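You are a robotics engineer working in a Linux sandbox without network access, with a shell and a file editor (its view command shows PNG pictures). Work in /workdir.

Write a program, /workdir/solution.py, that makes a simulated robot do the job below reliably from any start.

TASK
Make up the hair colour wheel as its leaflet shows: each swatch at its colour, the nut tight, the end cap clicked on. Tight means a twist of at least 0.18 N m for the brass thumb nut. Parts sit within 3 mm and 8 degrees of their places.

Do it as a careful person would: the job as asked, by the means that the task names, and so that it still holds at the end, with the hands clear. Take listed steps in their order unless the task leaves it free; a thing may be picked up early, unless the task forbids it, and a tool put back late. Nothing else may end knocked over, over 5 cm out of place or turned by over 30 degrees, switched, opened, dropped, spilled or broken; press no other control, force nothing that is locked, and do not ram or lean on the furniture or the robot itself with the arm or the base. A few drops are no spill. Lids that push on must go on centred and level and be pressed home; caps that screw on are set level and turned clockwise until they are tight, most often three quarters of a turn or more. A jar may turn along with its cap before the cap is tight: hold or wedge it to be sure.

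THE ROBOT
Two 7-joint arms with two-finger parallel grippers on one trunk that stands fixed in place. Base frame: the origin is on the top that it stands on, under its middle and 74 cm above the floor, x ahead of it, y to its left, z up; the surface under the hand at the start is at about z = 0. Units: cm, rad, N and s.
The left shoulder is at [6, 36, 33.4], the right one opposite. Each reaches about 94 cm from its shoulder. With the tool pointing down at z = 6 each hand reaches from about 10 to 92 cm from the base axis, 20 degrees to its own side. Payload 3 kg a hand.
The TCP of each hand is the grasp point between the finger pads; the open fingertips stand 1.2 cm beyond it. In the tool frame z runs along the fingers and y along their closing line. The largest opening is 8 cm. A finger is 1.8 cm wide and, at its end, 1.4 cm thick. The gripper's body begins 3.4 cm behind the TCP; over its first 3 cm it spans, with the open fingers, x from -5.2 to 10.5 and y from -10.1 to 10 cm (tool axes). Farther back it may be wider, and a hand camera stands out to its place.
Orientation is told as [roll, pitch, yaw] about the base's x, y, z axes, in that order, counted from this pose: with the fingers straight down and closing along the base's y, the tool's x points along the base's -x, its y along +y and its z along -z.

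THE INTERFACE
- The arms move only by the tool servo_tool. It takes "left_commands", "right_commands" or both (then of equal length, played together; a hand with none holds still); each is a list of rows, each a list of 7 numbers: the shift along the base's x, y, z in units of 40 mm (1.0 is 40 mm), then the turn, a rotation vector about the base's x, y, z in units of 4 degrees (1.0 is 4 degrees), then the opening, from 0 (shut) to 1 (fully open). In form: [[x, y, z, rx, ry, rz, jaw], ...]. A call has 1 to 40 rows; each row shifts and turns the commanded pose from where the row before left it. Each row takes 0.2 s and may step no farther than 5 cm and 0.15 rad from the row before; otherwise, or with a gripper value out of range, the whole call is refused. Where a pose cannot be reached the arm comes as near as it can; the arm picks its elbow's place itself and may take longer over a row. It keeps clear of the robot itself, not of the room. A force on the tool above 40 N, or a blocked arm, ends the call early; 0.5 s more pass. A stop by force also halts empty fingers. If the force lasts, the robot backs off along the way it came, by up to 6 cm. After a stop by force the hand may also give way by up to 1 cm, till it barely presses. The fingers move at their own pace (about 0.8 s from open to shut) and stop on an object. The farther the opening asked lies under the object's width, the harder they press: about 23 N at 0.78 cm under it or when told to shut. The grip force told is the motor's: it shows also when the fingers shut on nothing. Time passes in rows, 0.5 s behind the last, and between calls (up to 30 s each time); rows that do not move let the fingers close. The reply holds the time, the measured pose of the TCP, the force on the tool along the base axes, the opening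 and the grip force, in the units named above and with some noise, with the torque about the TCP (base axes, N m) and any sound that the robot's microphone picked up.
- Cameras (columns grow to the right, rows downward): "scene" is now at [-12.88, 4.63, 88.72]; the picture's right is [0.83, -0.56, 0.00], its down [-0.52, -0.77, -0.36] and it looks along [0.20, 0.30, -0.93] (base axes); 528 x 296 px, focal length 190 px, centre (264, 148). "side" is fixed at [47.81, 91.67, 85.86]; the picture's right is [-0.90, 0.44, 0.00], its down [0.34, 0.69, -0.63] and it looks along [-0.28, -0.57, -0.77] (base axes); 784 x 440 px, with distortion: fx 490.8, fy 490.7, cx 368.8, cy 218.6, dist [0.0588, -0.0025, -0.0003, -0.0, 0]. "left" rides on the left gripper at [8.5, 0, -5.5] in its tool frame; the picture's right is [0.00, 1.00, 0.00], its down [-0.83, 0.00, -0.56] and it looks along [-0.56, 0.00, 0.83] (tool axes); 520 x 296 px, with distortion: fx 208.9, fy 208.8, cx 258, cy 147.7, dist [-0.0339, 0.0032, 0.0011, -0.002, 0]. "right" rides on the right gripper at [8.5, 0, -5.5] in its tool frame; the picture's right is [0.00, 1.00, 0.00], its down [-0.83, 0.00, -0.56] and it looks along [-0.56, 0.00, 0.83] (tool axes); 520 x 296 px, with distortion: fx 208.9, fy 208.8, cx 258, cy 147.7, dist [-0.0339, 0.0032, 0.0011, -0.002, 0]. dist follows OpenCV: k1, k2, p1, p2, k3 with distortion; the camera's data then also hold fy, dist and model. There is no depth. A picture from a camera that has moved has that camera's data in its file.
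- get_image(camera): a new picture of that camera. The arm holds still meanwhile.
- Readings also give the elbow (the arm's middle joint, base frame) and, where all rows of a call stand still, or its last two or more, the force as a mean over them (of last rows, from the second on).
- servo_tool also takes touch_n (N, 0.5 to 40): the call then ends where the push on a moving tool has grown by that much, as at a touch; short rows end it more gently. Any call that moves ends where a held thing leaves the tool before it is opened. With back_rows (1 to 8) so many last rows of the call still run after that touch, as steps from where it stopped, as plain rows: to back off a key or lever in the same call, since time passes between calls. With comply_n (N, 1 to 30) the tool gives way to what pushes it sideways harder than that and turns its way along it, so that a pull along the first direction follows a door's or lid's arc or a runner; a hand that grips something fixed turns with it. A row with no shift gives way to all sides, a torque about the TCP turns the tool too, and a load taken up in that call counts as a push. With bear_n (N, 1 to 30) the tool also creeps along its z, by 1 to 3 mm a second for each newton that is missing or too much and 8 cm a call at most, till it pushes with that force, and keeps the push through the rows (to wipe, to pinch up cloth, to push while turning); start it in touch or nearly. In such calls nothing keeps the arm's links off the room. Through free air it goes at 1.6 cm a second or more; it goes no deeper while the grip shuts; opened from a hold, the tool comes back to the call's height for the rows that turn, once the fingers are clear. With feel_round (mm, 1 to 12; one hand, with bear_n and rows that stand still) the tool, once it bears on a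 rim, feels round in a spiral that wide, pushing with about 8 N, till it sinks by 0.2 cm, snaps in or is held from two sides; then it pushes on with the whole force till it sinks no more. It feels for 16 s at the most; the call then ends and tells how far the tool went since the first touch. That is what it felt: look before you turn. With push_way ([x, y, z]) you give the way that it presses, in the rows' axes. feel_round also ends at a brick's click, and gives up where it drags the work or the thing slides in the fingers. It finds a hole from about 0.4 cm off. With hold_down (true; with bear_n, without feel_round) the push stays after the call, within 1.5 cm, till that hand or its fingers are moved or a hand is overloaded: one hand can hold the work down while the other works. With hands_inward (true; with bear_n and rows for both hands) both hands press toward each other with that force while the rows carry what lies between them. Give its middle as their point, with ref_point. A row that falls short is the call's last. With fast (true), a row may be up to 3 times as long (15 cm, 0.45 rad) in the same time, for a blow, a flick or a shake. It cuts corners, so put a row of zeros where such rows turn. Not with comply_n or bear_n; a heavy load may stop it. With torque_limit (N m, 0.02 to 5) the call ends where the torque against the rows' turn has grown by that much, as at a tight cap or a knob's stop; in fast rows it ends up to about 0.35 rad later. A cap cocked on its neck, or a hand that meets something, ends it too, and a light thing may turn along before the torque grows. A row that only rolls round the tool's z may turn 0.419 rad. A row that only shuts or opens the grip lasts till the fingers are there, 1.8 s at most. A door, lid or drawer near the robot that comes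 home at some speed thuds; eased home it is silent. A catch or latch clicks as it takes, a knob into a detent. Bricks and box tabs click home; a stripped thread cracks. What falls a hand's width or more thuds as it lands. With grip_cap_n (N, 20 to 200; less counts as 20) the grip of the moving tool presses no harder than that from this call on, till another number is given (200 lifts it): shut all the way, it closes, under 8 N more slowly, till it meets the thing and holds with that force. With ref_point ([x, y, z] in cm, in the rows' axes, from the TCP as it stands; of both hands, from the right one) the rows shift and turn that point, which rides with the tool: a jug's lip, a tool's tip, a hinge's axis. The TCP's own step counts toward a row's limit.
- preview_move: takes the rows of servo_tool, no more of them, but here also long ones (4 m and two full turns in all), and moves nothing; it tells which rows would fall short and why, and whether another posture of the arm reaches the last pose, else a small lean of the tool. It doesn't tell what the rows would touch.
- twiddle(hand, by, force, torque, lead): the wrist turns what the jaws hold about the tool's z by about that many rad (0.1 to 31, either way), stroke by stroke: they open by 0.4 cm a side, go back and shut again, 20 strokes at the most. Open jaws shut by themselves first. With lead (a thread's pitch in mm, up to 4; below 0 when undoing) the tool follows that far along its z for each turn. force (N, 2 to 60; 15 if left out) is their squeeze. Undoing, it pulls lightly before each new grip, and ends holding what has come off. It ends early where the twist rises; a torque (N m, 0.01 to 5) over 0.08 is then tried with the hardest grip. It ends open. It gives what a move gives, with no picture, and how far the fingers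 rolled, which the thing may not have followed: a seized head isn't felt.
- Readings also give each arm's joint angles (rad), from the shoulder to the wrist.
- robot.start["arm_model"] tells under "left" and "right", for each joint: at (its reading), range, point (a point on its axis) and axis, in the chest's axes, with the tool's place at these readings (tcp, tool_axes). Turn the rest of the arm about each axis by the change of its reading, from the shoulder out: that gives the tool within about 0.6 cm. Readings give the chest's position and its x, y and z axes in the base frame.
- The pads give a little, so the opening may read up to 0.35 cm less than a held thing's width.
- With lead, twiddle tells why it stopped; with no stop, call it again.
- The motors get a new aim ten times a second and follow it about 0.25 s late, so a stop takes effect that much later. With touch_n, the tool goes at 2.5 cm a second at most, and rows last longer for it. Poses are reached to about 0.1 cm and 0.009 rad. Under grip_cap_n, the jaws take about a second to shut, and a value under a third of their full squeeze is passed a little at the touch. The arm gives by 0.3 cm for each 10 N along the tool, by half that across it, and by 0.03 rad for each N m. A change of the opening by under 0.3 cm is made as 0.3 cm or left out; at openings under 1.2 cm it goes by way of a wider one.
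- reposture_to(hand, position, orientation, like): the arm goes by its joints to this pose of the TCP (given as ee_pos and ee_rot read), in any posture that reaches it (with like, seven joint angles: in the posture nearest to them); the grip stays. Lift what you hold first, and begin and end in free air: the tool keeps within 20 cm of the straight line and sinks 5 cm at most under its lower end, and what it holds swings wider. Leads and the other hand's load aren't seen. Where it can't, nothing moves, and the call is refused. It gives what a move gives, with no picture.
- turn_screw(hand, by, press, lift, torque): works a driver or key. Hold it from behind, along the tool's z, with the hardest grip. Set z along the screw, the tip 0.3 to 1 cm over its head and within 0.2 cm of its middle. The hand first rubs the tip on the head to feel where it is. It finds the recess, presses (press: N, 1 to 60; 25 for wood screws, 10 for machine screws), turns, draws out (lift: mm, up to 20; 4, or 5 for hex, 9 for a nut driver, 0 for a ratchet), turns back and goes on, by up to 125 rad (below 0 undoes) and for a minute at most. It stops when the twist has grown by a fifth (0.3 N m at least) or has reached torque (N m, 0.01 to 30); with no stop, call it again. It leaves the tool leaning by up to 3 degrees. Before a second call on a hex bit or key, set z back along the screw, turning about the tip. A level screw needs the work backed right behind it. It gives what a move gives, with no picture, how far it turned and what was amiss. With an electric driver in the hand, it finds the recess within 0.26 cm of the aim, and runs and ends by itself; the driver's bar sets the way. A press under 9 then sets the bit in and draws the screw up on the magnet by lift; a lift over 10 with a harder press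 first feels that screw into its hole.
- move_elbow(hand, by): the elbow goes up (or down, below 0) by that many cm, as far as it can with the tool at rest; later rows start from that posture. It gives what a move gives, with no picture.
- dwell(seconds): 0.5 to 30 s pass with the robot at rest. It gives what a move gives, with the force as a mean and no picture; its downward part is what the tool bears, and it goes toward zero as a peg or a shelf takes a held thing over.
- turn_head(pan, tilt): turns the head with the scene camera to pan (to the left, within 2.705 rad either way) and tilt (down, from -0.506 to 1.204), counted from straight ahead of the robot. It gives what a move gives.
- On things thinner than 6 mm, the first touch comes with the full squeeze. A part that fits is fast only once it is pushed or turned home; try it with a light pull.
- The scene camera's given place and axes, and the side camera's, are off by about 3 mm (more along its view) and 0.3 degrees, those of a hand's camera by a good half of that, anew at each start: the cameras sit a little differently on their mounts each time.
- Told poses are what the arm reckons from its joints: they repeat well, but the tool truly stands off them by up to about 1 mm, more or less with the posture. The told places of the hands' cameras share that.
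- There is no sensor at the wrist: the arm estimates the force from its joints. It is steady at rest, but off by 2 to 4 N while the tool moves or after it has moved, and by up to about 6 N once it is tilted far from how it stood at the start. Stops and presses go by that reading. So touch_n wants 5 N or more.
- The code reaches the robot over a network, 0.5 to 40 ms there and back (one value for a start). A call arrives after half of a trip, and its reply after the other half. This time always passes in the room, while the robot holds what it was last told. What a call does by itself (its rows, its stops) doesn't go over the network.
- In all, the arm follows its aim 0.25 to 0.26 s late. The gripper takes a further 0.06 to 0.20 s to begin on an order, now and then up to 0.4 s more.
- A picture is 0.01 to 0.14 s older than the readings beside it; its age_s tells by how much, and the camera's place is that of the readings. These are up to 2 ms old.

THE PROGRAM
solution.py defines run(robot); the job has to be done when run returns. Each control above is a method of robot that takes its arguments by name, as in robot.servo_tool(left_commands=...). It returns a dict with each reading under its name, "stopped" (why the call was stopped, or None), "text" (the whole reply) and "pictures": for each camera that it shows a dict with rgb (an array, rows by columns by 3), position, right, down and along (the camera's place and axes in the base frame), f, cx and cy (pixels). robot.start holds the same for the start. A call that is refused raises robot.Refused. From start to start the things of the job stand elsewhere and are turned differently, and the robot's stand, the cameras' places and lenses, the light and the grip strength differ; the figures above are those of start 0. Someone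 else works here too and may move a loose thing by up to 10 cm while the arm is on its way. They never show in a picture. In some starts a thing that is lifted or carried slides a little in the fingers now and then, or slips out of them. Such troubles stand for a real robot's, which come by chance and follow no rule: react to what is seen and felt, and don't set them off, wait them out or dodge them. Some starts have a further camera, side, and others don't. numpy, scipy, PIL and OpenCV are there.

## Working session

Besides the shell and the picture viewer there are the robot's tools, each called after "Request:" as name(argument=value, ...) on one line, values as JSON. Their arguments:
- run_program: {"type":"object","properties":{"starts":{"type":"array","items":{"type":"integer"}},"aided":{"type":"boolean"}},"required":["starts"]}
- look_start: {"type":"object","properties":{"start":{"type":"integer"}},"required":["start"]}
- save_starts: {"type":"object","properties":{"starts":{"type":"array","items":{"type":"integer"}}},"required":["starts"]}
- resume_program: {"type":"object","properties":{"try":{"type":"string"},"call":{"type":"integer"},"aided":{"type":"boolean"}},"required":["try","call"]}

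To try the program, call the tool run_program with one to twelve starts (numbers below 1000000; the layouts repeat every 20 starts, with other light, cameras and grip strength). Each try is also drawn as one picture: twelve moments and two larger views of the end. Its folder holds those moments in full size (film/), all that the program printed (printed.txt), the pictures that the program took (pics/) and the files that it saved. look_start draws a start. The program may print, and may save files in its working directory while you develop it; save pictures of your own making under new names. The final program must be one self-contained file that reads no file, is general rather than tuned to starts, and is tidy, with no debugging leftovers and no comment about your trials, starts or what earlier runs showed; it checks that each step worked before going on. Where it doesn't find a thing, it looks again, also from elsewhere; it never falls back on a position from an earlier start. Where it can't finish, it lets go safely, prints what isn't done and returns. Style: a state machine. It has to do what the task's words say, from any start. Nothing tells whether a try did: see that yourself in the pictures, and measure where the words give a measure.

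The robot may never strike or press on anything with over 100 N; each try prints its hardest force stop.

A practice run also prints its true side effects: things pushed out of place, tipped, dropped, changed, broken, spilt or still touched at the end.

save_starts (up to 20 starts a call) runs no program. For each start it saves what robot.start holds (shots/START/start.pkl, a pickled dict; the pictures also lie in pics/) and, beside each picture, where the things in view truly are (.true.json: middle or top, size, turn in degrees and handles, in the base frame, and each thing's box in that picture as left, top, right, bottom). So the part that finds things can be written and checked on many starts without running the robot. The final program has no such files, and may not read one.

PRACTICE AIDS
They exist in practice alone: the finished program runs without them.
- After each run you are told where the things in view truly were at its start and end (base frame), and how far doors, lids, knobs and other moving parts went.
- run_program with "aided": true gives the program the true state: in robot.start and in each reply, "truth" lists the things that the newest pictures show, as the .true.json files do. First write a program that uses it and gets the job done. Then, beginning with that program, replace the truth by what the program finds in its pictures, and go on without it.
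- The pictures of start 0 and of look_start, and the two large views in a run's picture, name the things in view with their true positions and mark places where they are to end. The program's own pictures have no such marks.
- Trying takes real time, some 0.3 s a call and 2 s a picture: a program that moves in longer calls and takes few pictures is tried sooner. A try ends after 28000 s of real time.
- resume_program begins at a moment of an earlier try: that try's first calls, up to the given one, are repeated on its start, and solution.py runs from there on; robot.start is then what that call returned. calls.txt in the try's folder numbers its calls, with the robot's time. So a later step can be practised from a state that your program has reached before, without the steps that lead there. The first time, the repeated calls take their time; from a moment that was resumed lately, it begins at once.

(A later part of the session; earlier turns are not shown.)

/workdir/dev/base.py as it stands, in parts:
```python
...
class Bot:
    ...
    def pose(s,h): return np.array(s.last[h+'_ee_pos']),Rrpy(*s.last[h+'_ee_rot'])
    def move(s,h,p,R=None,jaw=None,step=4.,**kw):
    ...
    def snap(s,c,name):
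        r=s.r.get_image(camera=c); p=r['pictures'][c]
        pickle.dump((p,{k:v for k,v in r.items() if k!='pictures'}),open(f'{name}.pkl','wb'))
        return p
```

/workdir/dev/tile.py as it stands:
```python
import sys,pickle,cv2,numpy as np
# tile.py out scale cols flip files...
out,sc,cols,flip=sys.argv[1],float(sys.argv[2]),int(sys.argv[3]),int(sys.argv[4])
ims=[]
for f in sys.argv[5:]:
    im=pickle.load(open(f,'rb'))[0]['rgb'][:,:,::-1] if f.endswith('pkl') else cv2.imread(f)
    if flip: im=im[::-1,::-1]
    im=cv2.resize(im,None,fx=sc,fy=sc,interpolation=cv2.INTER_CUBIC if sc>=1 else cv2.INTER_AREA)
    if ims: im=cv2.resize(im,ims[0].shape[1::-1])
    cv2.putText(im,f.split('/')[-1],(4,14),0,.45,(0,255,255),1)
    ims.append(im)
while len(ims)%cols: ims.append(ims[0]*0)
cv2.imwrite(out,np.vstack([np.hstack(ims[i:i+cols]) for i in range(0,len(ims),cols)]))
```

Request:
run_program(starts=[10])

```text
start 10: the program ran to its end; ended at 63 s after 64 calls; force stops 0; side effects: none; picture: runs/004_start10/film.png
truly, at the start (base frame, cm): colour wheel base middle [31.0, -4.5, 3.6], turned -90.0 degrees; black hair swatch middle [14.1, -20.9, 0.8], turned -102.0 degrees; brown hair swatch middle [35.8, 18.1, 0.8], turned 148.0 degrees; red hair swatch middle [51.0, -31.2, 0.8], turned -139.0 degrees; orange hair swatch middle [22.6, 14.9, 0.8], turned -98.0 degrees; gold hair swatch middle [22.8, -34.1, 0.8], turned -103.0 degrees; white hair swatch middle [18.6, 26.7, 0.8], turned -5.0 degrees; grey hair swatch middle [23.1, -26.4, 0.8], turned 163.0 degrees; blue hair swatch middle [26.5, 21.2, 0.8], turned -94.0 degrees; green hair swatch middle [46.6, 22.8, 0.8], turned -111.0 degrees; purple hair swatch middle [36.2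, -22.5, 0.8], turned -175.0 degrees; spacer sleeve middle [4.0, 18.0, 0.8], turned -152.0 degrees; clamp disc middle [32.5, -43.9, 0.8], turned -101.0 degrees; brass thumb nut middle [17.8, -48.7, 0.7], turned -161.0 degrees; pink end cap middle [31.1, 31.9, 0.9], turned -165.0 degrees; wheel leaflet middle [55.5, -3.5, 13.3], turned -89.0 degrees
truly, at the end (base frame, cm): colour wheel base middle [31.0, -4.5, 3.6], turned -90.0 degrees; black hair swatch middle [14.1, -20.9, 0.8], turned -102.0 degrees; brown hair swatch middle [35.8, 18.1, 0.8], turned 148.0 degrees; red hair swatch middle [51.0, -31.2, 0.8], turned -139.0 degrees; orange hair swatch middle [22.6, 14.9, 0.8], turned -98.0 degrees; gold hair swatch middle [22.8, -34.1, 0.8], turned -103.0 degrees; white hair swatch middle [18.6, 26.7, 0.8], turned -5.0 degrees; grey hair swatch middle [23.1, -26.4, 0.8], turned 163.0 degrees; blue hair swatch middle [26.5, 21.2, 0.8], turned -94.0 degrees; green hair swatch middle [46.6, 22.8, 0.8], turned -111.0 degrees; purple hair swatch middle [36.2, -22.5, 0.8], turned -175.0 degrees; spacer sleeve middle [4.0, 18.0, 0.8], turned -152.0 degrees; clamp disc middle [32.5, -43.9, 0.8], turned -101.0 degrees; brass thumb nut middle [17.8, -48.7, 0.7], turned -161.0 degrees; pink end cap middle [31.1, 31.9, 0.9], turned -165.0 degrees; wheel leaflet middle [55.5, -3.5, 13.3], turned -89.0 degrees
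] -> [ 27.21 -49.77  13.66] rot err 90.45 None F [1.2, 0.0, 2.1] gap 7.99 q [-1.592, -1.723, 1.546, 3.032, 1.564, 1.772, -0.613] t 36.2 []
move right [ 17.8 -48.7  14. ] -> [ 27.12 -49.87  13.64] rot err 85.72 None F [0.4, -1.3, 0.7] gap 7.99 q [-1.599, -1.721, 1.546, 3.03, 1.559, 1.77, -0.583] t 37.0 []
move left [31.1 31.9 12. ] -> [32.04 31.78 13.75] rot err 8.77 None F [0.9, -0.6, 0.9] gap 7.99 q [-0.782, -1.134, 1.388, 3.03, 1.333, 1.155, -2.077] t 40.8 []
move left [31.1 29.9  3.5] -> [31.09 29.89  3.57] rot err 0.37 None F [1.5, -0.1, 1.3] gap 7.99 q [-1.056, -0.925, 1.915, 2.939, 1.763, 0.876, -2.374] t 42.0 []
move left [31.1 31.9  3.5] -> [31.15 31.85  3.42] rot err 0.2 None F [2.9, -2.2, 1.7] gap 7.99 q [-1.545, -0.834, 1.841, 2.937, 1.803, 1.285, -2.918] t 43.4 []
move left [31.1 31.9  4. ] -> [31.04 32.01  4.  ] rot err 0.28 None F [3.0, 1.6, -0.1] gap 7.99 q [-1.042, -0.876, 2.084, 2.913, 1.148, 0.546, -1.73] t 46.1 []
move left [31.1 31.9 14. ] -> [31.11 31.86 11.46] rot err 7.33 None F [2.0, 1.8, -1.8] gap 7.99 q [-0.738, -1.309, 1.599, 3.033, 1.461, 1.236, -2.162] t 47.7 []
move left [25 12 20] -> [31.12 31.87 11.45] rot err 33.39 None F [2.0, 1.8, -1.8] gap 7.99 q [-0.74, -1.309, 1.599, 3.033, 1.459, 1.236, -2.162] t 48.5 []
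move right [ 35 -40  30] -> [ 35. -40.  30.] rot err 0.41 None F [0.4, 0.4, 0.5] gap 7.99 q [-1.333, -1.503, 0.956, 2.763, 0.967, 1.716, -1.03] t 50.4 []
move left [33 10 22] -> [32.73 13.58 20.35] rot err 14.42 None F [0.8, 2.9, -0.8] gap 7.99 q [-0.515, -1.121, 1.283, 2.737, 1.107, 1.281, -0.349] t 53.2 []
move right [ 33 -22  28] -> [ 34.61 -36.15  29.58] rot err 79.28 None F [0.7, 0.4, -0.1] gap 7.99 q [-1.136, -1.421, 0.852, 2.864, 1.044, 1.662, -1.229] t 54.3 []
move left [33 10 22] -> [32.98  9.96 21.97] rot err 0.47 None F [2.0, -0.1, 1.7] gap 1.63 q [-0.524, -1.117, 1.281, 2.649, 1.089, 1.316, -0.284] t 55.6 []
move left [33 10 22] -> [33.05  9.97 21.9 ] rot err 0.38 None F [1.5, 0.2, 0.4] gap 1.63 q [-0.532, -1.173, 1.286, 2.658, 1.141, 1.346, 1.518] t 59.0 []
move left [33 10 22] -> [32.97  9.97 22.01] rot err 0.11 None F [1.2, 0.1, 0.4] gap 7.99 q [-0.527, -1.175, 1.281, 2.66, 1.138, 1.347, 1.52] t 60.3 []
move left [33 10 22] -> [32.93 10.05 22.01] rot err 0.0 None F [1.7, -1.3, 0.9] gap 0.0 q [-0.527, -1.173, 1.281, 2.662, 1.138, 1.347, 1.518] t 61.8 []
move left [33 10 22] -> [33.04  9.96 21.98] rot err 0.0 None F [1.0, -0.6, 0.6] gap 3.18 q [-0.531, -1.171, 1.283, 2.658, 1.138, 1.346, 1.518] t 63.0 []
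```

```bash
cd /workdir; R=runs/004_start10; cut -c1-220 $R/printed.txt | head -26; cat $R/calls.txt | head -5; python3 dev/tile.py dev/a.png 1.2 3 1 $R/purple{0,1,2,3,5,6}.pkl $R/disc{1,2,3}.pkl $R/cap{1,2,3}.pkl
```

```text
move right [ 45 -35  30] -> [ 44.99 -35.03  29.99] rot err 0.31 None F [2.4, 0.2, 1.1] gap 7.99 q [0.017, -0.447, 0.007, 2.616, 0.007, 0.969, 0.021] t 1.1 []
move left [40 30 30] -> [40.02 30.03 29.99] rot err 0.29 None F [2.5, -0.2, -2.1] gap 7.99 q [0.234, -0.609, -0.061, 2.738, -0.038, 1.007, 0.204] t 3.3 []
move right [ 36.2 -22.5  12. ] -> [ 36.16 -22.49  11.95] rot err 0.26 None F [1.7, -0.5, 0.4] gap 7.99 q [0.19, -0.159, 0.264, 2.943, 0.113, 0.356, 0.349] t 5.0 []
move right [ 38.2 -22.5   3.5] -> [ 38.27 -22.46   3.55] rot err 0.52 None F [0.3, -0.9, 1.2] gap 7.99 q [0.232, 0.25, 0.084, 2.831, -0.312, 0.059, 0.618] t 6.2 []
move right [ 36.2 -22.5   3.5] -> [ 36.22 -22.52   3.48] rot err 0.18 None F [-1.1, -0.3, 0.0] gap 7.99 q [2.042, 0.838, -0.983, 2.728, 2.553, 0.34, -1.262] t 9.8 []
move right [ 36.2 -22.5   4. ] -> [ 36.14 -22.52   4.07] rot err 0.26 None F [0.2, 0.4, -0.2] gap 7.99 q [1.431, 0.553, -0.965, 2.541, 0.806, 0.986, -0.267] t 12.0 []
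move right [ 36.2 -22.5  12. ] -> [ 36.34 -22.58  11.99] rot err 0.34 None F [1.1, 1.6, -1.0] gap 7.99 q [2.601, 0.279, -2.014, 2.908, 0.646, 0.431, -1.6] t 15.0 []
move right [ 36.2 -21.5   4. ] -> [ 36.17 -21.47   3.91] rot err 0.06 None F [0.8, 0.1, 1.0] gap 7.99 q [1.225, 0.286, -0.532, 2.8, 1.002, 0.171, -1.855] t 16.8 []
move right [ 36.2 -22.5   4. ] -> [ 36.21 -22.53   4.06] rot err 0.27 None F [0.2, 0.7, 0.7] gap 7.99 q [0.787, 0.223, -0.394, 2.766, 1.649, 0.543, -2.765] t 18.4 []
move right [ 36.2 -22.5  12. ] -> [ 36.19 -22.46  12.  ] rot err 0.06 None F [-0.1, 0.6, 0.4] gap 7.99 q [0.639, -0.157, -0.248, 2.941, -0.112, 0.356, -1.07] t 20.3 []
move right [ 32.5 -43.9  12. ] -> [ 32.47 -43.93  12.  ] rot err 0.26 None F [0.5, 2.5, 1.1] gap 7.99 q [-1.255, -0.744, 1.349, 3.007, 1.213, 0.782, -1.063] t 25.8 []
move right [ 33.5 -43.9   4. ] -> [ 33.57 -43.88   4.  ] rot err 0.21 None F [0.7, 0.2, 1.4] gap 7.99 q [-1.813, -0.628, 1.979, 2.864, 1.571, 0.565, -1.323] t 26.9 []
move right [ 32.5 -43.9   4. ] -> [ 32.41 -43.97   4.02] rot err 0.4 None F [0.4, 0.1, -1.6] gap 7.99 q [-1.717, -0.698, 1.943, 3.007, 2.531, 0.785, -2.094] t 28.3 []
move right [ 32.5 -43.9   8. ] -> [ 32.45 -43.86   7.97] rot err 0.39 None F [1.4, 0.1, 0.1] gap 7.99 q [-1.777, -0.705, 1.775, 2.726, 0.747, 1.021, -0.775] t 30.5 []
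move right [ 32 -50  15] -> [ 32.09 -50.01  15.08] rot err 0.48 None F [1.5, 0.8, -0.2] gap 7.99 q [-1.367, -0.7, 1.141, 2.974, 0.993, 0.782, -1.162] t 31.8 []
move right [ 17.8 -48.7  14. ] -> [ 27.96 -49.67  14.71] rot err 97.52 None F [0.3, 0.8, -0.4] gap 7.99 q [-1.541, -1.625, 1.489, 3.032, 1.496, 1.634, -0.733] t 33.7 []
move right [ 16.33 -50.05   3.5 ] -> [ 27.85 -49.73  14.49] rot err 95.74 None F [0.5, -0.5, 0.6] gap 7.99 q [-1.55, -1.721, 1.524, 3.032, 1.539, 1.728, -0.71] t 34.5 []
move right [ 17.8 -48.7   3.5] -> [ 27.79 -49.75  14.4 ] rot err 98.08 None F [0.3, -0.6, 0.2] gap 7.99 q [-1.55, -1.719, 1.527, 3.033, 1.543, 1.724, -0.696] t 35.2 []
move right [ 17.8 -48.7   4. ] -> [ 27.21 -49.77  13.66] rot err 90.45 None F [1.2, 0.0, 2.1] gap 7.99 q [-1.592, -1.723, 1.546, 3.032, 1.564, 1.772, -0.613] t 36.2 []
move right [ 17.8 -48.7  14. ] -> [ 27.12 -49.87  13.64] rot err 85.72 None F [0.4, -1.3, 0.7] gap 7.99 q [-1.599, -1.721, 1.546, 3.03, 1.559, 1.77, -0.583] t 37.0 []
move left [31.1 31.9 12. ] -> [32.04 31.78 13.75] rot err 8.77 None F [0.9, -0.6, 0.9] gap 7.99 q [-0.782, -1.134, 1.388, 3.03, 1.333, 1.155, -2.077] t 40.8 []
move left [31.1 29.9  3.5] -> [31.09 29.89  3.57] rot err 0.37 None F [1.5, -0.1, 1.3] gap 7.99 q [-1.056, -0.925, 1.915, 2.939, 1.763, 0.876, -2.374] t 42.0 []
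move left [31.1 31.9  3.5] -> [31.15 31.85  3.42] rot err 0.2 None F [2.9, -2.2, 1.7] gap 7.99 q [-1.545, -0.834, 1.841, 2.937, 1.803, 1.285, -2.918] t 43.4 []
move left [31.1 31.9  4. ] -> [31.04 32.01  4.  ] rot err 0.28 None F [3.0, 1.6, -0.1] gap 7.99 q [-1.042, -0.876, 2.084, 2.913, 1.148, 0.546, -1.73] t 46.1 []
move left [31.1 31.9 14. ] -> [31.11 31.86 11.46] rot err 7.33 None F [2.0, 1.8, -1.8] gap 7.99 q [-0.738, -1.309, 1.599, 3.033, 1.461, 1.236, -2.162] t 47.7 []
move left [25 12 20] -> [31.12 31.87 11.45] rot err 33.39 None F [2.0, 1.8, -1.8] gap 7.99 q [-0.74, -1.309, 1.599, 3.033, 1.459, 1.236, -2.162] t 48.5 []
1 1.1 s servo_tool
2 3.3 s servo_tool
3 5.0 s servo_tool
4 5.0 s get_image
5 6.2 s servo_tool
```

View /workdir/dev/a.png

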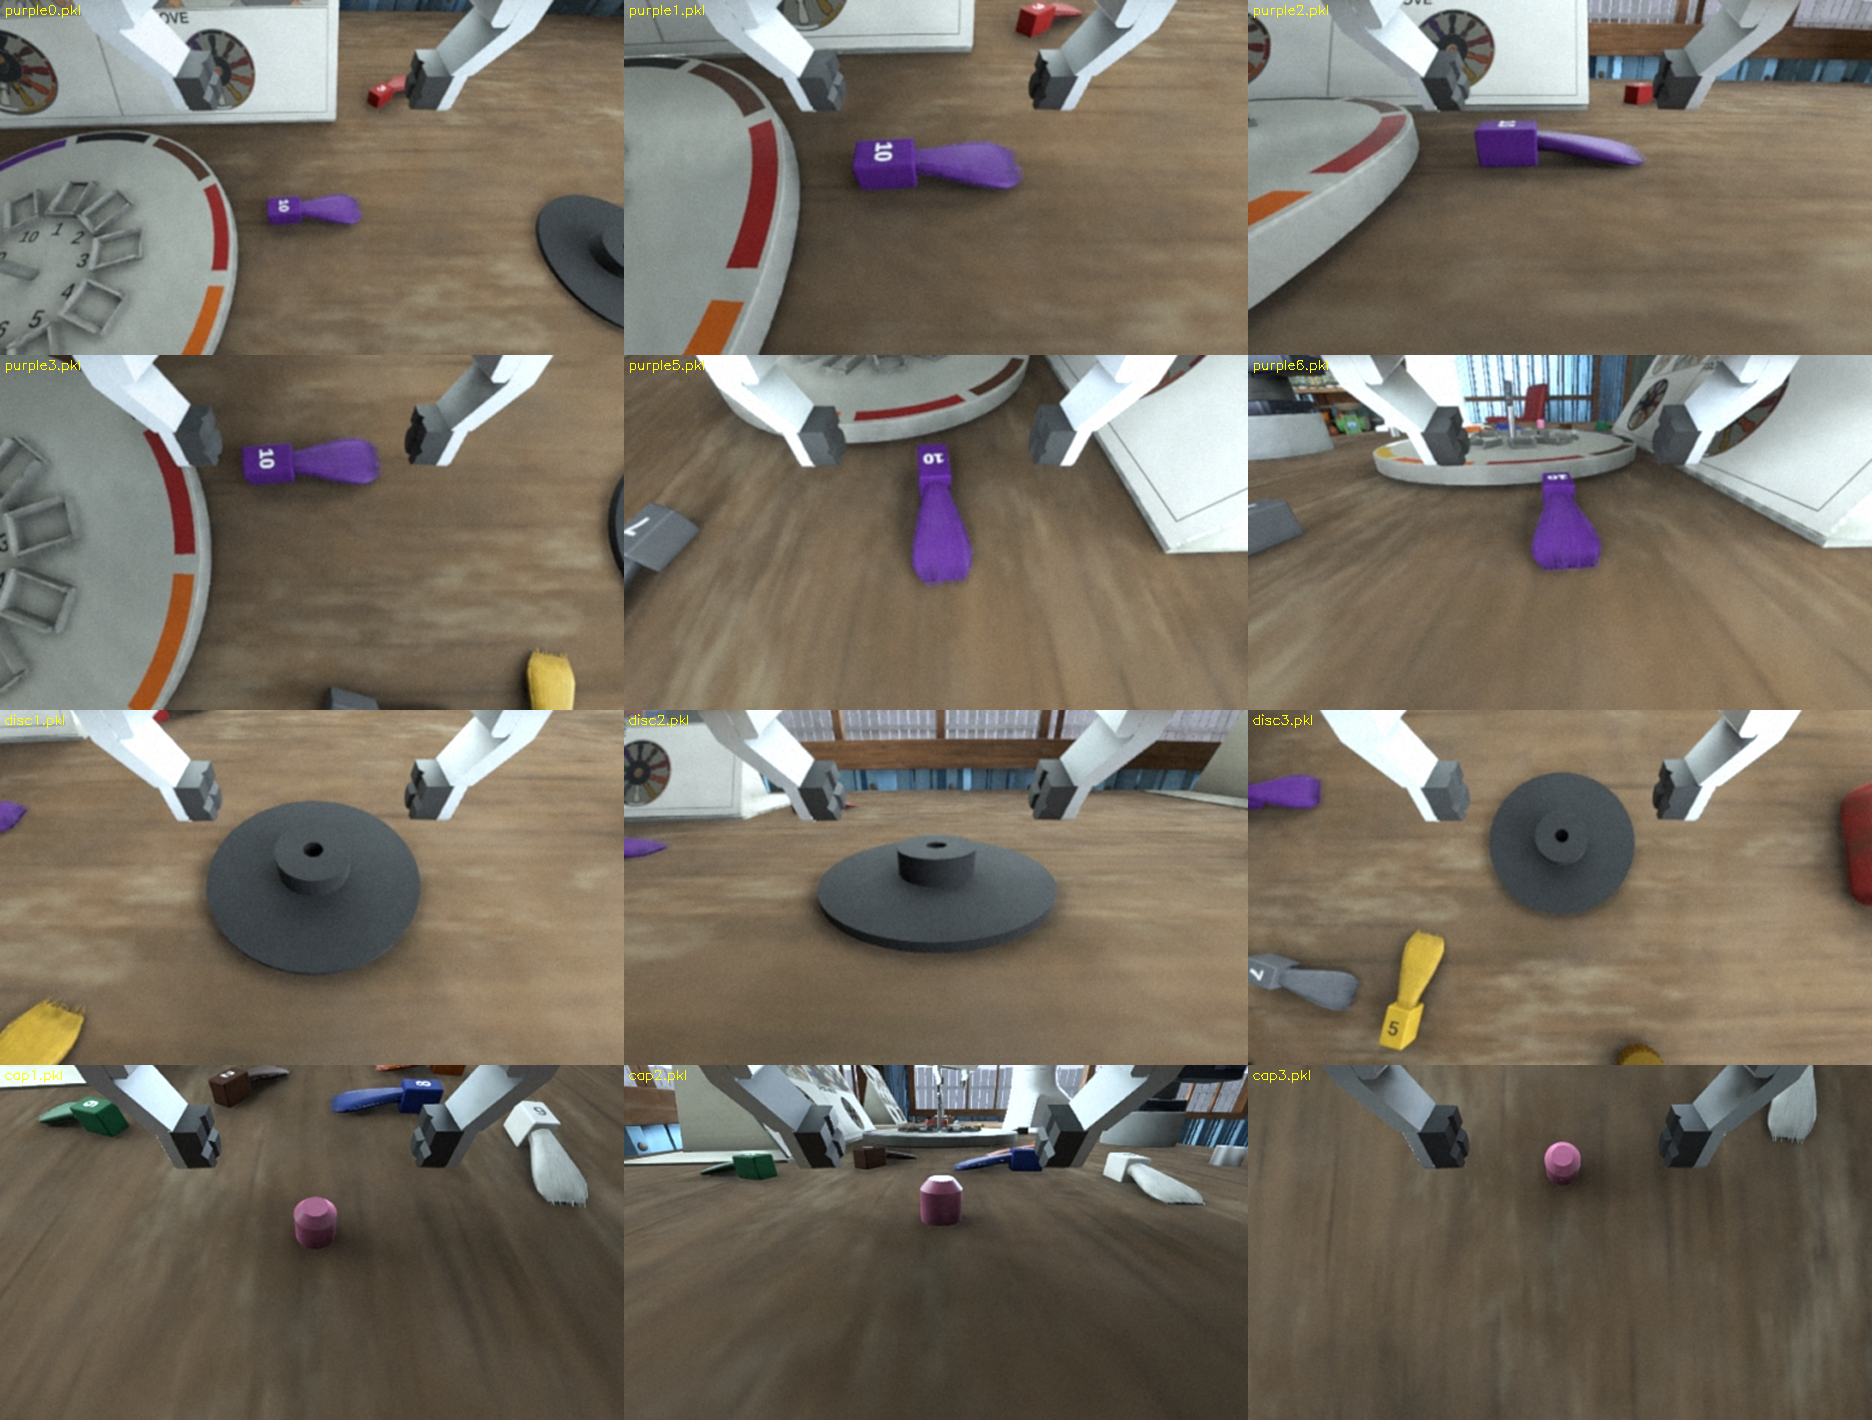

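```bash
cd /workdir; cat > dev/kin.py <<'E'
import numpy as np
from scipy.spatial.transform import Rotation as Rot
R0=np.diag([-1.,1,-1])
LO=np.array([-2.86234,-1.72788,-2.86234,0.10472,-2.86234,-0.57596,-3.64774])
HI=np.array([2.86234,1.72788,2.86234,3.03687,2.86234,3.12414,2.07694])
S=np.array([6.,-36,33.4]); A,D3,D5,A7,D7=8.25,31.6,38.4,8.8,20.7
M=np.array([1.,-1,1])
def rz(a):
    a=np.asarray(a,float);c,s=np.cos(a),np.sin(a);o=np.zeros(a.shape+(3,3));o[...,0,0]=c;o[...,0,1]=-s;o[...,1,0]=s;o[...,1,1]=c;o[...,2,2]=1;return o
def ry(a):
    a=np.asarray(a,float);c,s=np.cos(a),np.sin(a);o=np.zeros(a.shape+(3,3));o[...,0,0]=c;o[...,0,2]=s;o[...,2,0]=-s;o[...,2,2]=c;o[...,1,1]=1;return o
def frames(h,q):
    q=np.atleast_2d(q)
    R1=rz(q[:,0]);R2=R1@ry(q[:,1]);R3=R2@rz(q[:,2]);R4=R3@ry(q[:,3]);R5=R4@rz(q[:,4]);R6=R5@ry(q[:,5]);R7=R6@rz(q[:,6])
    s=np.broadcast_to(S,(len(q),3));E=s+R3@np.array([A,0,D3]);W=E+R4@np.array([-A,0,D5]);T=W+R6@np.array([-A7,0,D7])
    P=np.stack([s,s,E,E,W,W,T],1);R=np.stack([R1,R2,R3,R4,R5,R6,R7],1)
    if h=='left': P=P*M;R=R*M[:,None]*M[None,:]
    return P,R
def ik(h,p,R,n=115):
    p=np.array(p,float)
    if h=='left': p=p*M;R=R*M[:,None]*M[None,:]
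    q7=np.linspace(LO[6],HI[6],n)
    R6=R@rz(-q7);v=p-D7*R[:,2]+A7*R6[:,:,0]-S
    d2=(v*v).sum(1);l1,l2=np.hypot(A,D3),np.hypot(A,D5)
    c=(d2-l1*l1-l2*l2)/(2*l1*l2)
    q4=np.arccos(np.clip(c,-1,1))+np.arctan2(A,D3)+np.arctan2(A,D5)
    v4=ry(-q4)@np.array([A,0,D3])+np.array([-A,0,D5]);v6=np.einsum('nij,ni->nj',R6,v)
    k=v4[:,2]/np.hypot(v6[:,0],v6[:,2]);ok=(abs(c)<1)&(abs(k)<1)
    out=[]
    for sg in(1,-1):
        q6=np.arctan2(-v6[:,0],v6[:,2])+sg*np.arccos(np.clip(k,-1,1));q6=(q6+1.5)%(2*np.pi)-1.5
        v5=np.einsum('nij,nj->ni',ry(q6),v6)
        q5=np.arctan2(v4[:,1],v4[:,0])-np.arctan2(v5[:,1],v5[:,0]);q5=(q5+np.pi)%(2*np.pi)-np.pi
        R3=R6@ry(-q6)@rz(-q5)@ry(-q4)
        for t in(1,-1):
            q2=t*np.arccos(np.clip(R3[:,2,2],-1,1));q1=np.arctan2(t*R3[:,1,2],t*R3[:,0,2]);q3=np.arctan2(t*R3[:,2,1],-t*R3[:,2,0])
            out.append(np.stack([q1,q2,q3,q4,q5,q6,q7],1)[ok])
    q=np.vstack(out)
    return q[((q>=LO)&(q<=HI)).all(1)]
def Rrpy(r,p,y): return Rot.from_euler('xyz',[r,p,y]).as_matrix()@R0
if __name__=='__main__':
    import pickle
    for s in range(0,20,4):
        d=pickle.load(open(f'/workdir/shots/{s}/start.pkl','rb'))
        for h in('left','right'):
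            q=np.array(d[h+'_joint angles']);P,R=frames(h,q)
            Q=ik(h,d[h+'_ee_pos'],Rrpy(*d[h+'_ee_rot']))
            print(np.round(P[0,-1]-d[h+'_ee_pos'],2),np.round(P[0,2]-d[h+'_elbow'],2),np.round(Rot.from_matrix(R[0,-1]@R0).as_rotvec(),3),len(Q),np.abs(Q-q).max(1).min().round(3), np.abs(frames(h,Q)[0][:,-1]-d[h+'_ee_pos']).max().round(6))
E
python3 dev/kin.py
cat dev/base.py > solution.py; sed '/^if __name__/,$d' dev/kin.py >> solution.py; cat >> solution.py <<'E'
import time
def rep(b,h,p,rpy,like=None):
    try:
        kw={} if like is None else {'like':list(map(float,like))}
        b.last=b.r.reposture_to(hand=h,position=list(map(float,p)),orientation=list(map(float,rpy)),**kw)
        print('rep',p,b.last[h+'_ee_pos'],b.last[h+'_ee_rot'],b.last[h+'_joint angles'],like,b.last['t'],b.last['stopped'])
    except b.r.Refused as e: print('refused',e)
def prev(b,h,p,R):
    p0,Ra=b.pose(h);d=np.array(p)-p0; w=Rot.from_matrix(R@Ra.T).as_rotvec()
    t=time.time()
    r=b.r.preview_move(**{h+'_commands':[list(d/4)+list(np.degrees(w)/4)+[1]]})
    return r,time.time()-t
def run(robot):
    b=Bot(robot)
    b.move('right',[45,-30,30])
    b.move('left',[40,15,30])
    b.move('left',[33,10,22],Rrpy(0,0,0))
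    rep(b,'right',[33,-18,31],[0,-.9,1.57]); b.snap('right','grip0'); print(b.last['text'])
    b.move('left',[33,10,22],jaw=.2); b.snap('right','grip1'); b.snap('left','fing20')
    b.move('left',[33,10,22],Rrpy(0,0,-1.57)); b.snap('right','grip2')
    b.move('left',[33,10,22],jaw=1); b.snap('right','grip3')
    b.move('left',[33,10,22],Rrpy(0,0,0)); 
    rep(b,'right',[33,-12,22],[0,-.9,1.57]); b.snap('right','grip4');
    b.move('left',[33,10,22],Rrpy(0,0,-1.57),jaw=.2); b.snap('right','grip5')
    b.move('left',[40,20,30],Rrpy(0,0,0),jaw=1)
    rep(b,'right',[40,-30,30],[0,0,0])
    for p,y in(([30,20,3],0),([22,36,3],0),([22,36,3],1.57),([22,36,3],3.1),([16,36,3],1.57),([80,-36,3],0)):
        r,t=prev(b,'left',p,Rrpy(0,0,y)); print(p,y,t,{k:v for k,v in r.items() if k!='pictures'})
    rep(b,'left',[22,0,28],[0,-.1,-3.14]); b.snap('left','pole0')
    rep(b,'left',[2,12,16],[0,0,-1.57]); b.snap('left','pole1')
    rep(b,'left',[22,0,28],[0,-.1,-3.14])
    rep(b,'left',[22,-26,28],[0,0,-2.5]); b.snap('left','ped0')
E
```

```text
[-0.04  0.02  0.04] [-0.03  0.04  0.04] [ 0.001 -0.001  0.002] 61 0.064 0.0
[-0.01 -0.03 -0.01] [-0.01 -0.04  0.05] [0. 0. 0.] 41 0.027 0.0
[ 0.03  0.   -0.01] [-0.01  0.03 -0.05] [-0.001  0.001 -0.001] 61 0.051 0.0
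[ 0.02 -0.06 -0.06] [ 0.01 -0.07 -0.04] [-0.001 -0.     0.001] 45 0.084 0.0
[ 0.02 -0.    0.  ] [ 0.02  0.03 -0.02] [ 0.    -0.002 -0.   ] 67 0.216 0.0
[ 0.01 -0.03  0.02] [-0.02  0.02 -0.  ] [0.    0.001 0.   ] 73 0.058 0.0
[0.02 0.   0.  ] [0.06 0.03 0.06] [-0.003  0.003  0.001] 68 0.043 0.0
[ 0.04 -0.09 -0.03] [ 0.03 -0.05  0.06] [ 0.001  0.    -0.001] 35 0.069 0.0
[-0.   -0.06  0.01] [-0.01 -0.04  0.02] [-0.    -0.002 -0.001] 56 0.157 0.0
[ 0.02 -0.06 -0.03] [ 0.06 -0.03  0.02] [-0.     0.001 -0.001] 69 0.007 0.0
```

Request:
run_program(starts=[10])

```text
start 10: the program ran to its end; ended at 31 s after 32 calls; force stops 0; side effects: none; picture: runs/005_start10/film.png
truly, at the start (base frame, cm): colour wheel base middle [31.0, -4.5, 3.6], turned -90.0 degrees; black hair swatch middle [14.1, -20.9, 0.8], turned -102.0 degrees; brown hair swatch middle [35.8, 18.1, 0.8], turned 148.0 degrees; red hair swatch middle [51.0, -31.2, 0.8], turned -139.0 degrees; orange hair swatch middle [22.6, 14.9, 0.8], turned -98.0 degrees; gold hair swatch middle [22.8, -34.1, 0.8], turned -103.0 degrees; white hair swatch middle [18.6, 26.7, 0.8], turned -5.0 degrees; grey hair swatch middle [23.1, -26.4, 0.8], turned 163.0 degrees; blue hair swatch middle [26.5, 21.2, 0.8], turned -94.0 degrees; green hair swatch middle [46.6, 22.8, 0.8], turned -111.0 degrees; purple hair swatch middle [36.2, -22.5, 0.8], turned -175.0 degrees; spacer sleeve middle [4.0, 18.0, 0.8], turned -152.0 degrees; clamp disc middle [32.5, -43.9, 0.8], turned -101.0 degrees; brass thumb nut middle [17.8, -48.7, 0.7], turned -161.0 degrees; pink end cap middle [31.1, 31.9, 0.9], turned -165.0 degrees; wheel leaflet middle [55.5, -3.5, 13.3], turned -89.0 degrees
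truly, at the end (base frame, cm): colour wheel base middle [31.0, -4.5, 3.6], turned -90.0 degrees; black hair swatch middle [14.1, -20.9, 0.8], turned -102.0 degrees; brown hair swatch middle [35.8, 18.1, 0.8], turned 148.0 degrees; red hair swatch middle [51.0, -31.2, 0.8], turned -139.0 degrees; orange hair swatch middle [22.6, 14.9, 0.8], turned -98.0 degrees; gold hair swatch middle [22.8, -34.1, 0.8], turned -103.0 degrees; white hair swatch middle [18.6, 26.7, 0.8], turned -5.0 degrees; grey hair swatch middle [23.1, -26.4, 0.8], turned 163.0 degrees; blue hair swatch middle [26.5, 21.2, 0.8], turned -94.0 degrees; green hair swatch middle [46.6, 22.8, 0.8], turned -111.0 degrees; purple hair swatch middle [36.2, -22.5, 0.8], turned -175.0 degrees; spacer sleeve middle [4.0, 18.0, 0.8], turned -152.0 degrees; clamp disc middle [32.5, -43.9, 0.8], turned -101.0 degrees; brass thumb nut middle [17.8, -48.7, 0.7], turned -161.0 degrees; pink end cap middle [31.1, 31.9, 0.9], turned -165.0 degrees; wheel leaflet middle [55.5, -3.5, 13.3], turned -89.0 degrees
[40.0, -30.04, 29.98] [0.0, 0.002, -0.002] [-0.768, -0.923, 0.867, 2.684, 0.695, 1.253, -0.405] None 26.8 None
[30, 20, 3] 0 0.1295642852783203 {'stopped': None, 'text': 'every row is in reach', 'every row is in reach': ''}
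[22, 36, 3] 0 0.09928774833679199 {'stopped': None, 'text': "left hand would fall short: row 1 (row 1: the arm would meet the robot's body; short by 17.6 cm and 0.0 rad; no clear posture reaches the last pose from here)", 'left hand would fall short': "row 1 (row 1: the arm would meet the robot's body; short by 17.6 cm and 0.0 rad; no clear posture reaches the last pose from here)"}
[22, 36, 3] 1.57 0.10857176780700684 {'stopped': None, 'text': "left hand would fall short: row 1 (row 1: the arm would meet the robot's body; short by 17.6 cm and 0.768 rad; no clear posture reaches the last pose from here)", 'left hand would fall short': "row 1 (row 1: the arm would meet the robot's body; short by 17.6 cm and 0.768 rad; no clear posture reaches the last pose from here)"}
[22, 36, 3] 3.1 0.13898420333862305 {'stopped': None, 'text': "left hand would fall short: row 1 (row 1: the arm would meet the robot's body; short by 17.6 cm and 1.518 rad; another posture of the arm reaches the last pose)", 'left hand would fall short': "row 1 (row 1: the arm would meet the robot's body; short by 17.6 cm and 1.518 rad; another posture of the arm reaches the last pose)"}
[16, 36, 3] 1.57 0.10076522827148438 {'stopped': None, 'text': 'left hand would fall short: row 1 (row 1: joint 4 at its end (1 is at the shoulder); short by 22.4 cm and 0.89 rad; no clear posture reaches the last pose from here)', 'left hand would fall short': 'row 1 (row 1: joint 4 at its end (1 is at the shoulder); short by 22.4 cm and 0.89 rad; no clear posture reaches the last pose from here)'}
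[80, -36, 3] 0 0.1561264991760254 {'stopped': None, 'text': 'left hand would fall short: row 1 (row 1: the arm is stretched; short by 24.7 cm and 0.0 rad; no clear posture reaches the last pose from here)', 'left hand would fall short': 'row 1 (row 1: the arm is stretched; short by 24.7 cm and 0.0 rad; no clear posture reaches the last pose from here)'}
rep [22, 0, 28] [22.03, 0.05, 27.98] [-0.002, -0.098, -3.141] [2.11, -0.651, -0.956, 2.58, -0.49, 1.063, -1.607] None 30.5 None
refused it found no way there; nothing moved
rep [22, 0, 28] [22.03, 0.05, 27.98] [-0.002, -0.098, -3.138] [2.11, -0.651, -0.956, 2.58, -0.49, 1.063, -1.606] None 31.3 None
refused it found no way there; nothing moved
```

```bash
cd /workdir; R=runs/005_start10; grep -E "^rep|^refu|allow|turn" $R/printed.txt | cut -c1-200; python3 dev/tile.py dev/a.png 1.2 3 1 $R/grip{0,1,2,3,4,5}.pkl $R/fing20.pkl $R/pole0.pkl runs/004_start10/fing0.pkl
```

```text
rep [33, -18, 31] [33.04, -18.02, 31.06] [0.0, -0.897, 1.571] [-0.122, -0.836, 0.286, 2.951, 1.199, 1.279, -2.049] None 7.7 None
rep [33, -12, 22] [32.95, -12.0, 21.98] [-0.007, -0.904, 1.574] [0.113, -0.478, 0.393, 2.95, 1.567, 0.925, -2.307] None 17.6 None
rep [40, -30, 30] [40.0, -30.04, 29.98] [0.0, 0.002, -0.002] [-0.768, -0.923, 0.867, 2.684, 0.695, 1.253, -0.405] None 26.8 None
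rep [22, 0, 28] [22.03, 0.05, 27.98] [-0.002, -0.098, -3.141] [2.11, -0.651, -0.956, 2.58, -0.49, 1.063, -1.607] None 30.5 None
refused it found no way there; nothing moved
rep [22, 0, 28] [22.03, 0.05, 27.98] [-0.002, -0.098, -3.138] [2.11, -0.651, -0.956, 2.58, -0.49, 1.063, -1.606] None 31.3 None
refused it found no way there; nothing moved
```

View /workdir/dev/a.png

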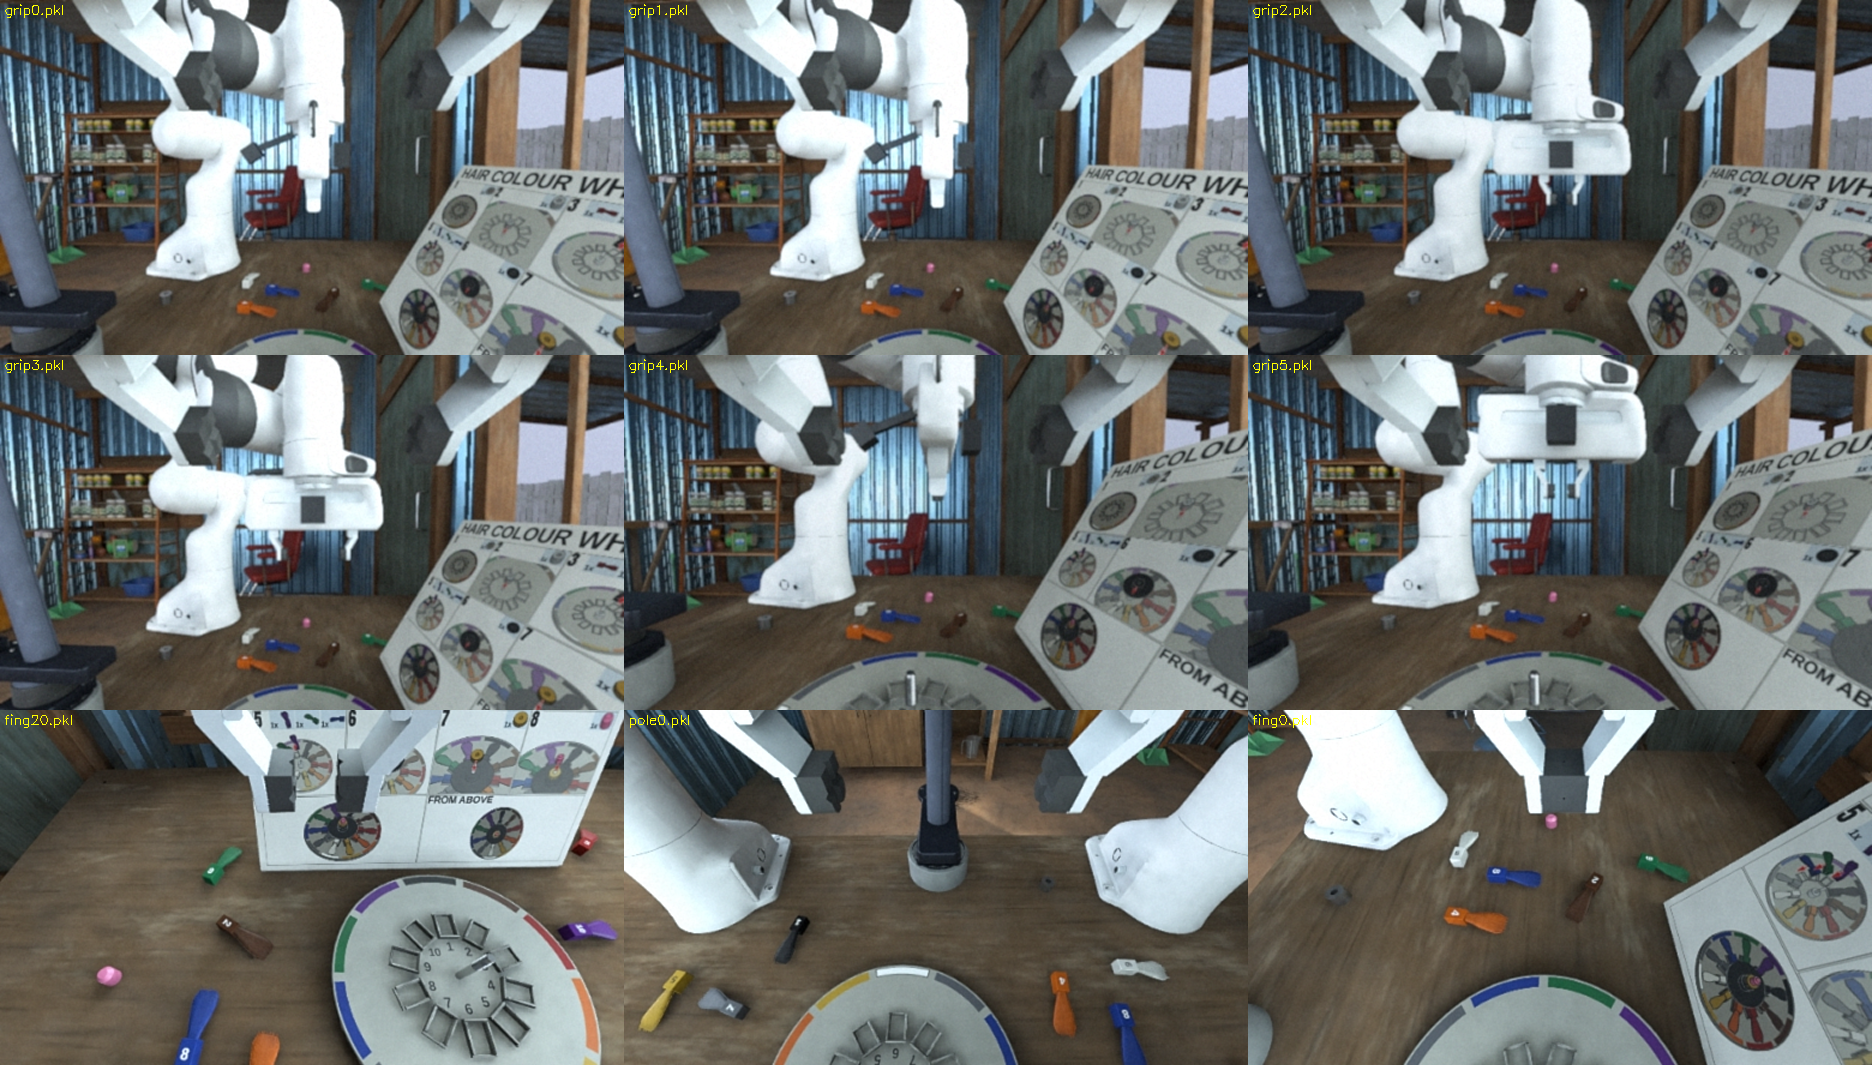

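```bash
cd /workdir; cat > dev/cam.py <<'E'
import numpy as np,cv2,pickle
def load(f): return pickle.load(open(f,'rb'))
def proj(c,P):
    d=np.asarray(P,float)-c['position'];z=d@c['along'];x=d@c['right']/z;y=d@c['down']/z
    k1,k2,p1,p2,k3=c.get('dist',np.zeros(5));r=x*x+y*y;g=1+r*(k1+r*(k2+r*k3))
    u=(x*g+2*p1*x*y+p2*(r+2*x*x))*c['f']+c['cx'];v=(y*g+p1*(r+2*y*y)+2*p2*x*y)*c.get('fy',c['f'])+c['cy']
    bad=(z<=0)|(r>4)
    return np.stack([np.where(bad,-999,u),np.where(bad,-999,v)],-1)
def ortho(c,o,u,v,ur,vr,res,grid=1,label=True):
    a=np.arange(ur[0],ur[1],res);b=np.arange(vr[1],vr[0],-res)
    P=np.array(o,float)+a[None,:,None]*np.array(u,float)+b[:,None,None]*np.array(v,float)
    m=proj(c,P).astype(np.float32)
    im=cv2.remap(np.ascontiguousarray(c['rgb'][:,:,::-1]),m[...,0],m[...,1],cv2.INTER_CUBIC)
    if grid:
        for x in np.arange(np.ceil(ur[0]/grid)*grid,ur[1],grid):
            i=int(round((x-ur[0])/res))
            for y in np.arange(np.ceil(vr[0]/grid)*grid,vr[1],grid):
                j=int(round((vr[1]-y)/res)); cv2.drawMarker(im,(i,j),(0,255,0),cv2.MARKER_CROSS,4)
            cv2.putText(im,f'{x:g}',(i-4,len(b)-3),0,.35,(0,255,255))
        for y in np.arange(np.ceil(vr[0]/grid)*grid,vr[1],grid):
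            cv2.putText(im,f'{y:g}',(0,int((vr[1]-y)/res)+4),0,.35,(0,255,255))
    return im
E
cat > dev/t.py <<'E'
from cam import *
R='/workdir/runs/005_start10/'
c,r=load(R+'grip4.pkl');a=ortho(c,r['left_ee_pos'],[1,0,0],[0,0,1],(-12,8),(-3,13),.04)
c,r=load(R+'grip5.pkl');b=ortho(c,r['left_ee_pos'],[1,0,0],[0,0,1],(-12,12),(-3,13),.04)
c,r=load(R+'grip0.pkl');d=ortho(c,[0,0,0],[1,0,0],[0,0,1],(-12,8),(-3,13),.04)
c,r=load(R+'fing20.pkl');d=ortho(c,np.array(r['left_ee_pos'])+[-.9,0,0],[0,1,0],[0,0,1],(-5,5),(-2,5),.0175)
c,r=load(R+'pole0.pkl');e=ortho(c,[0,0,0],[0,-1,0],[1,0,0],(-50,50),(-20,25),.1,5)
c,r=load(R+'pole0.pkl');f=ortho(c,[0,0,11],[0,-1,0],[1,0,0],(-15,15),(-25,20),.1,5)
W=1680
pad=lambda i:np.pad(i,((0,0),(0,W-i.shape[1]),(0,0)))
cv2.imwrite('/workdir/dev/a.png',np.vstack([pad(np.hstack([a,b,d[:400]])),pad(np.hstack([e,f]))]))
E
cd dev; python3 t.py
```

```text
Traceback (most recent call last):
  File "/workdir/dev/t.py", line 3, in <module>
    c,r=load(R+'grip4.pkl');a=ortho(c,r['left_ee_pos'],[1,0,0],[0,0,1],(-12,8),(-3,13),.04)
                                      ~^^^^^^^^^^^^^^^
KeyError: 'left_ee_pos'
```

View /workdir/dev/a.png

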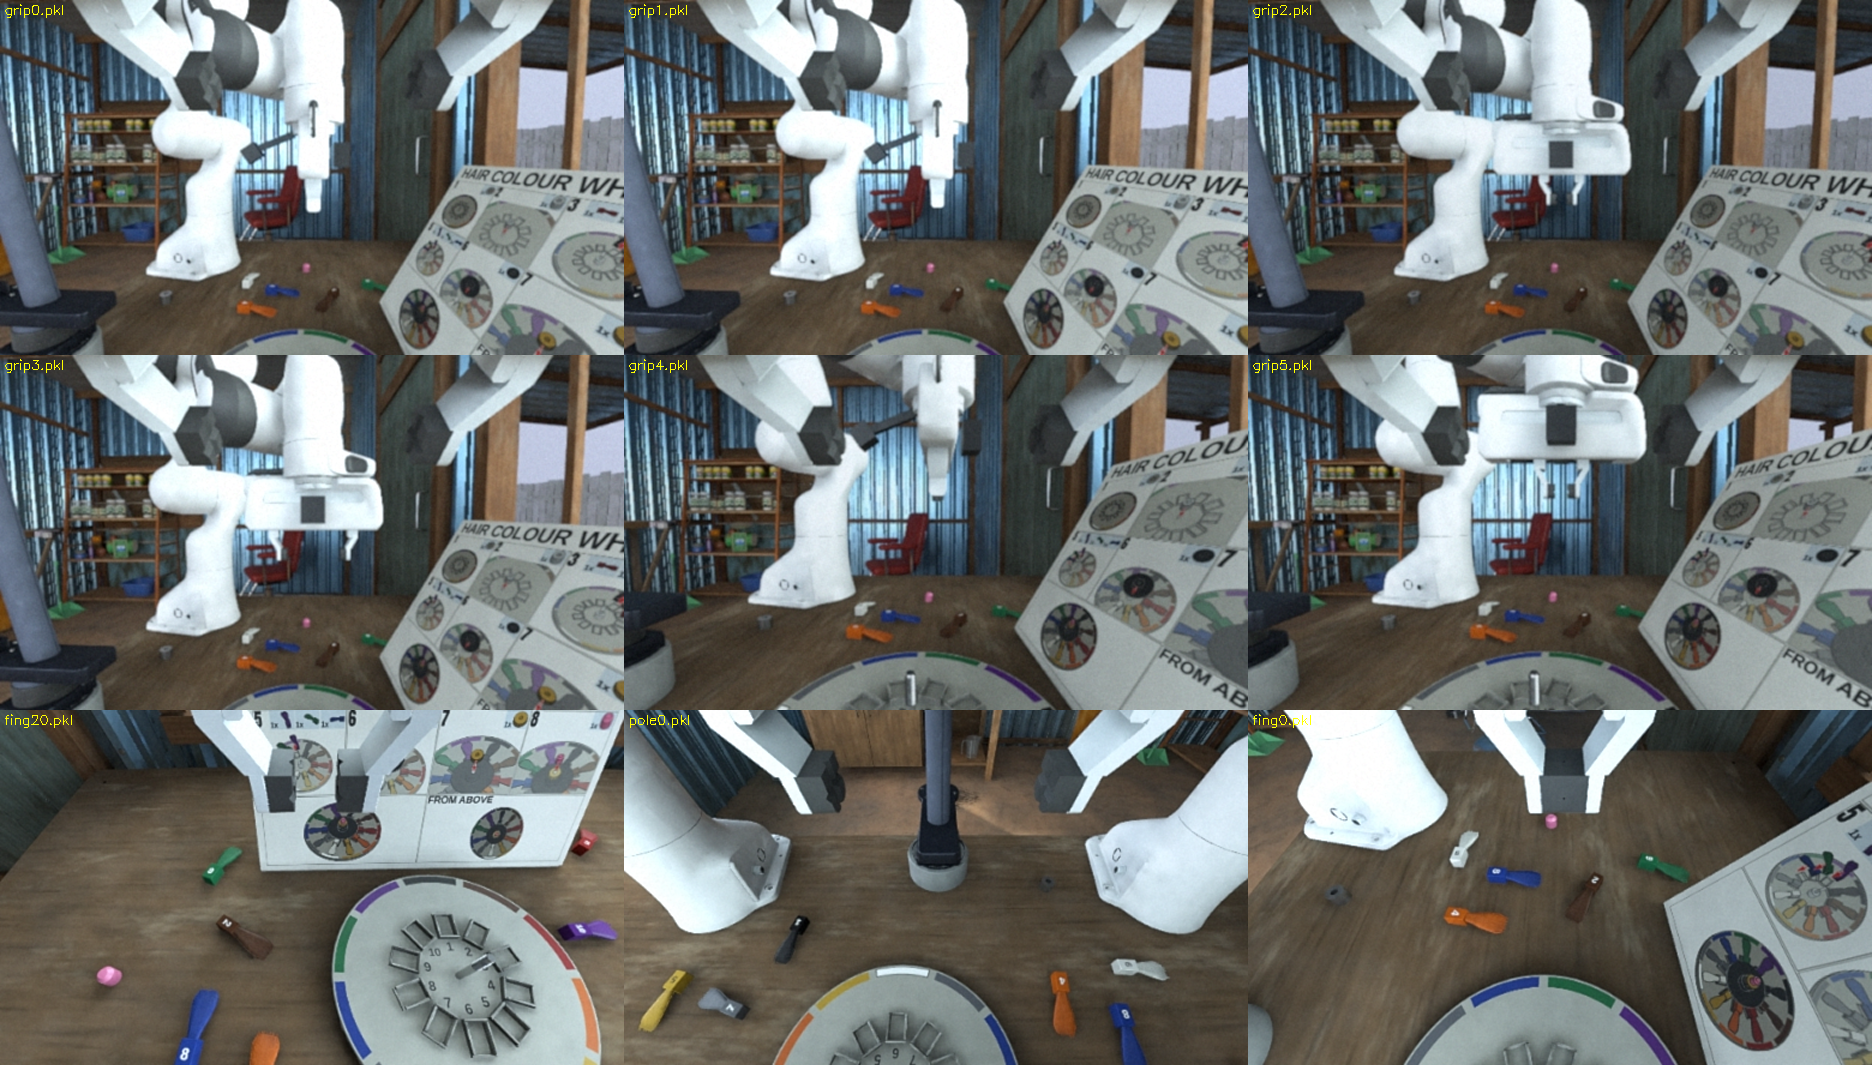

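```bash
cd /workdir/dev; rm a.png; sed -i "s/r\['left_ee_pos'\]/[33,10,22]/g" t.py; python3 t.py; python3 -c "
from cam import *
print(load('/workdir/runs/005_start10/grip4.pkl')[1])"
```

```text
{'stopped': None, 'text': 'taken', 'taken': ''}
```

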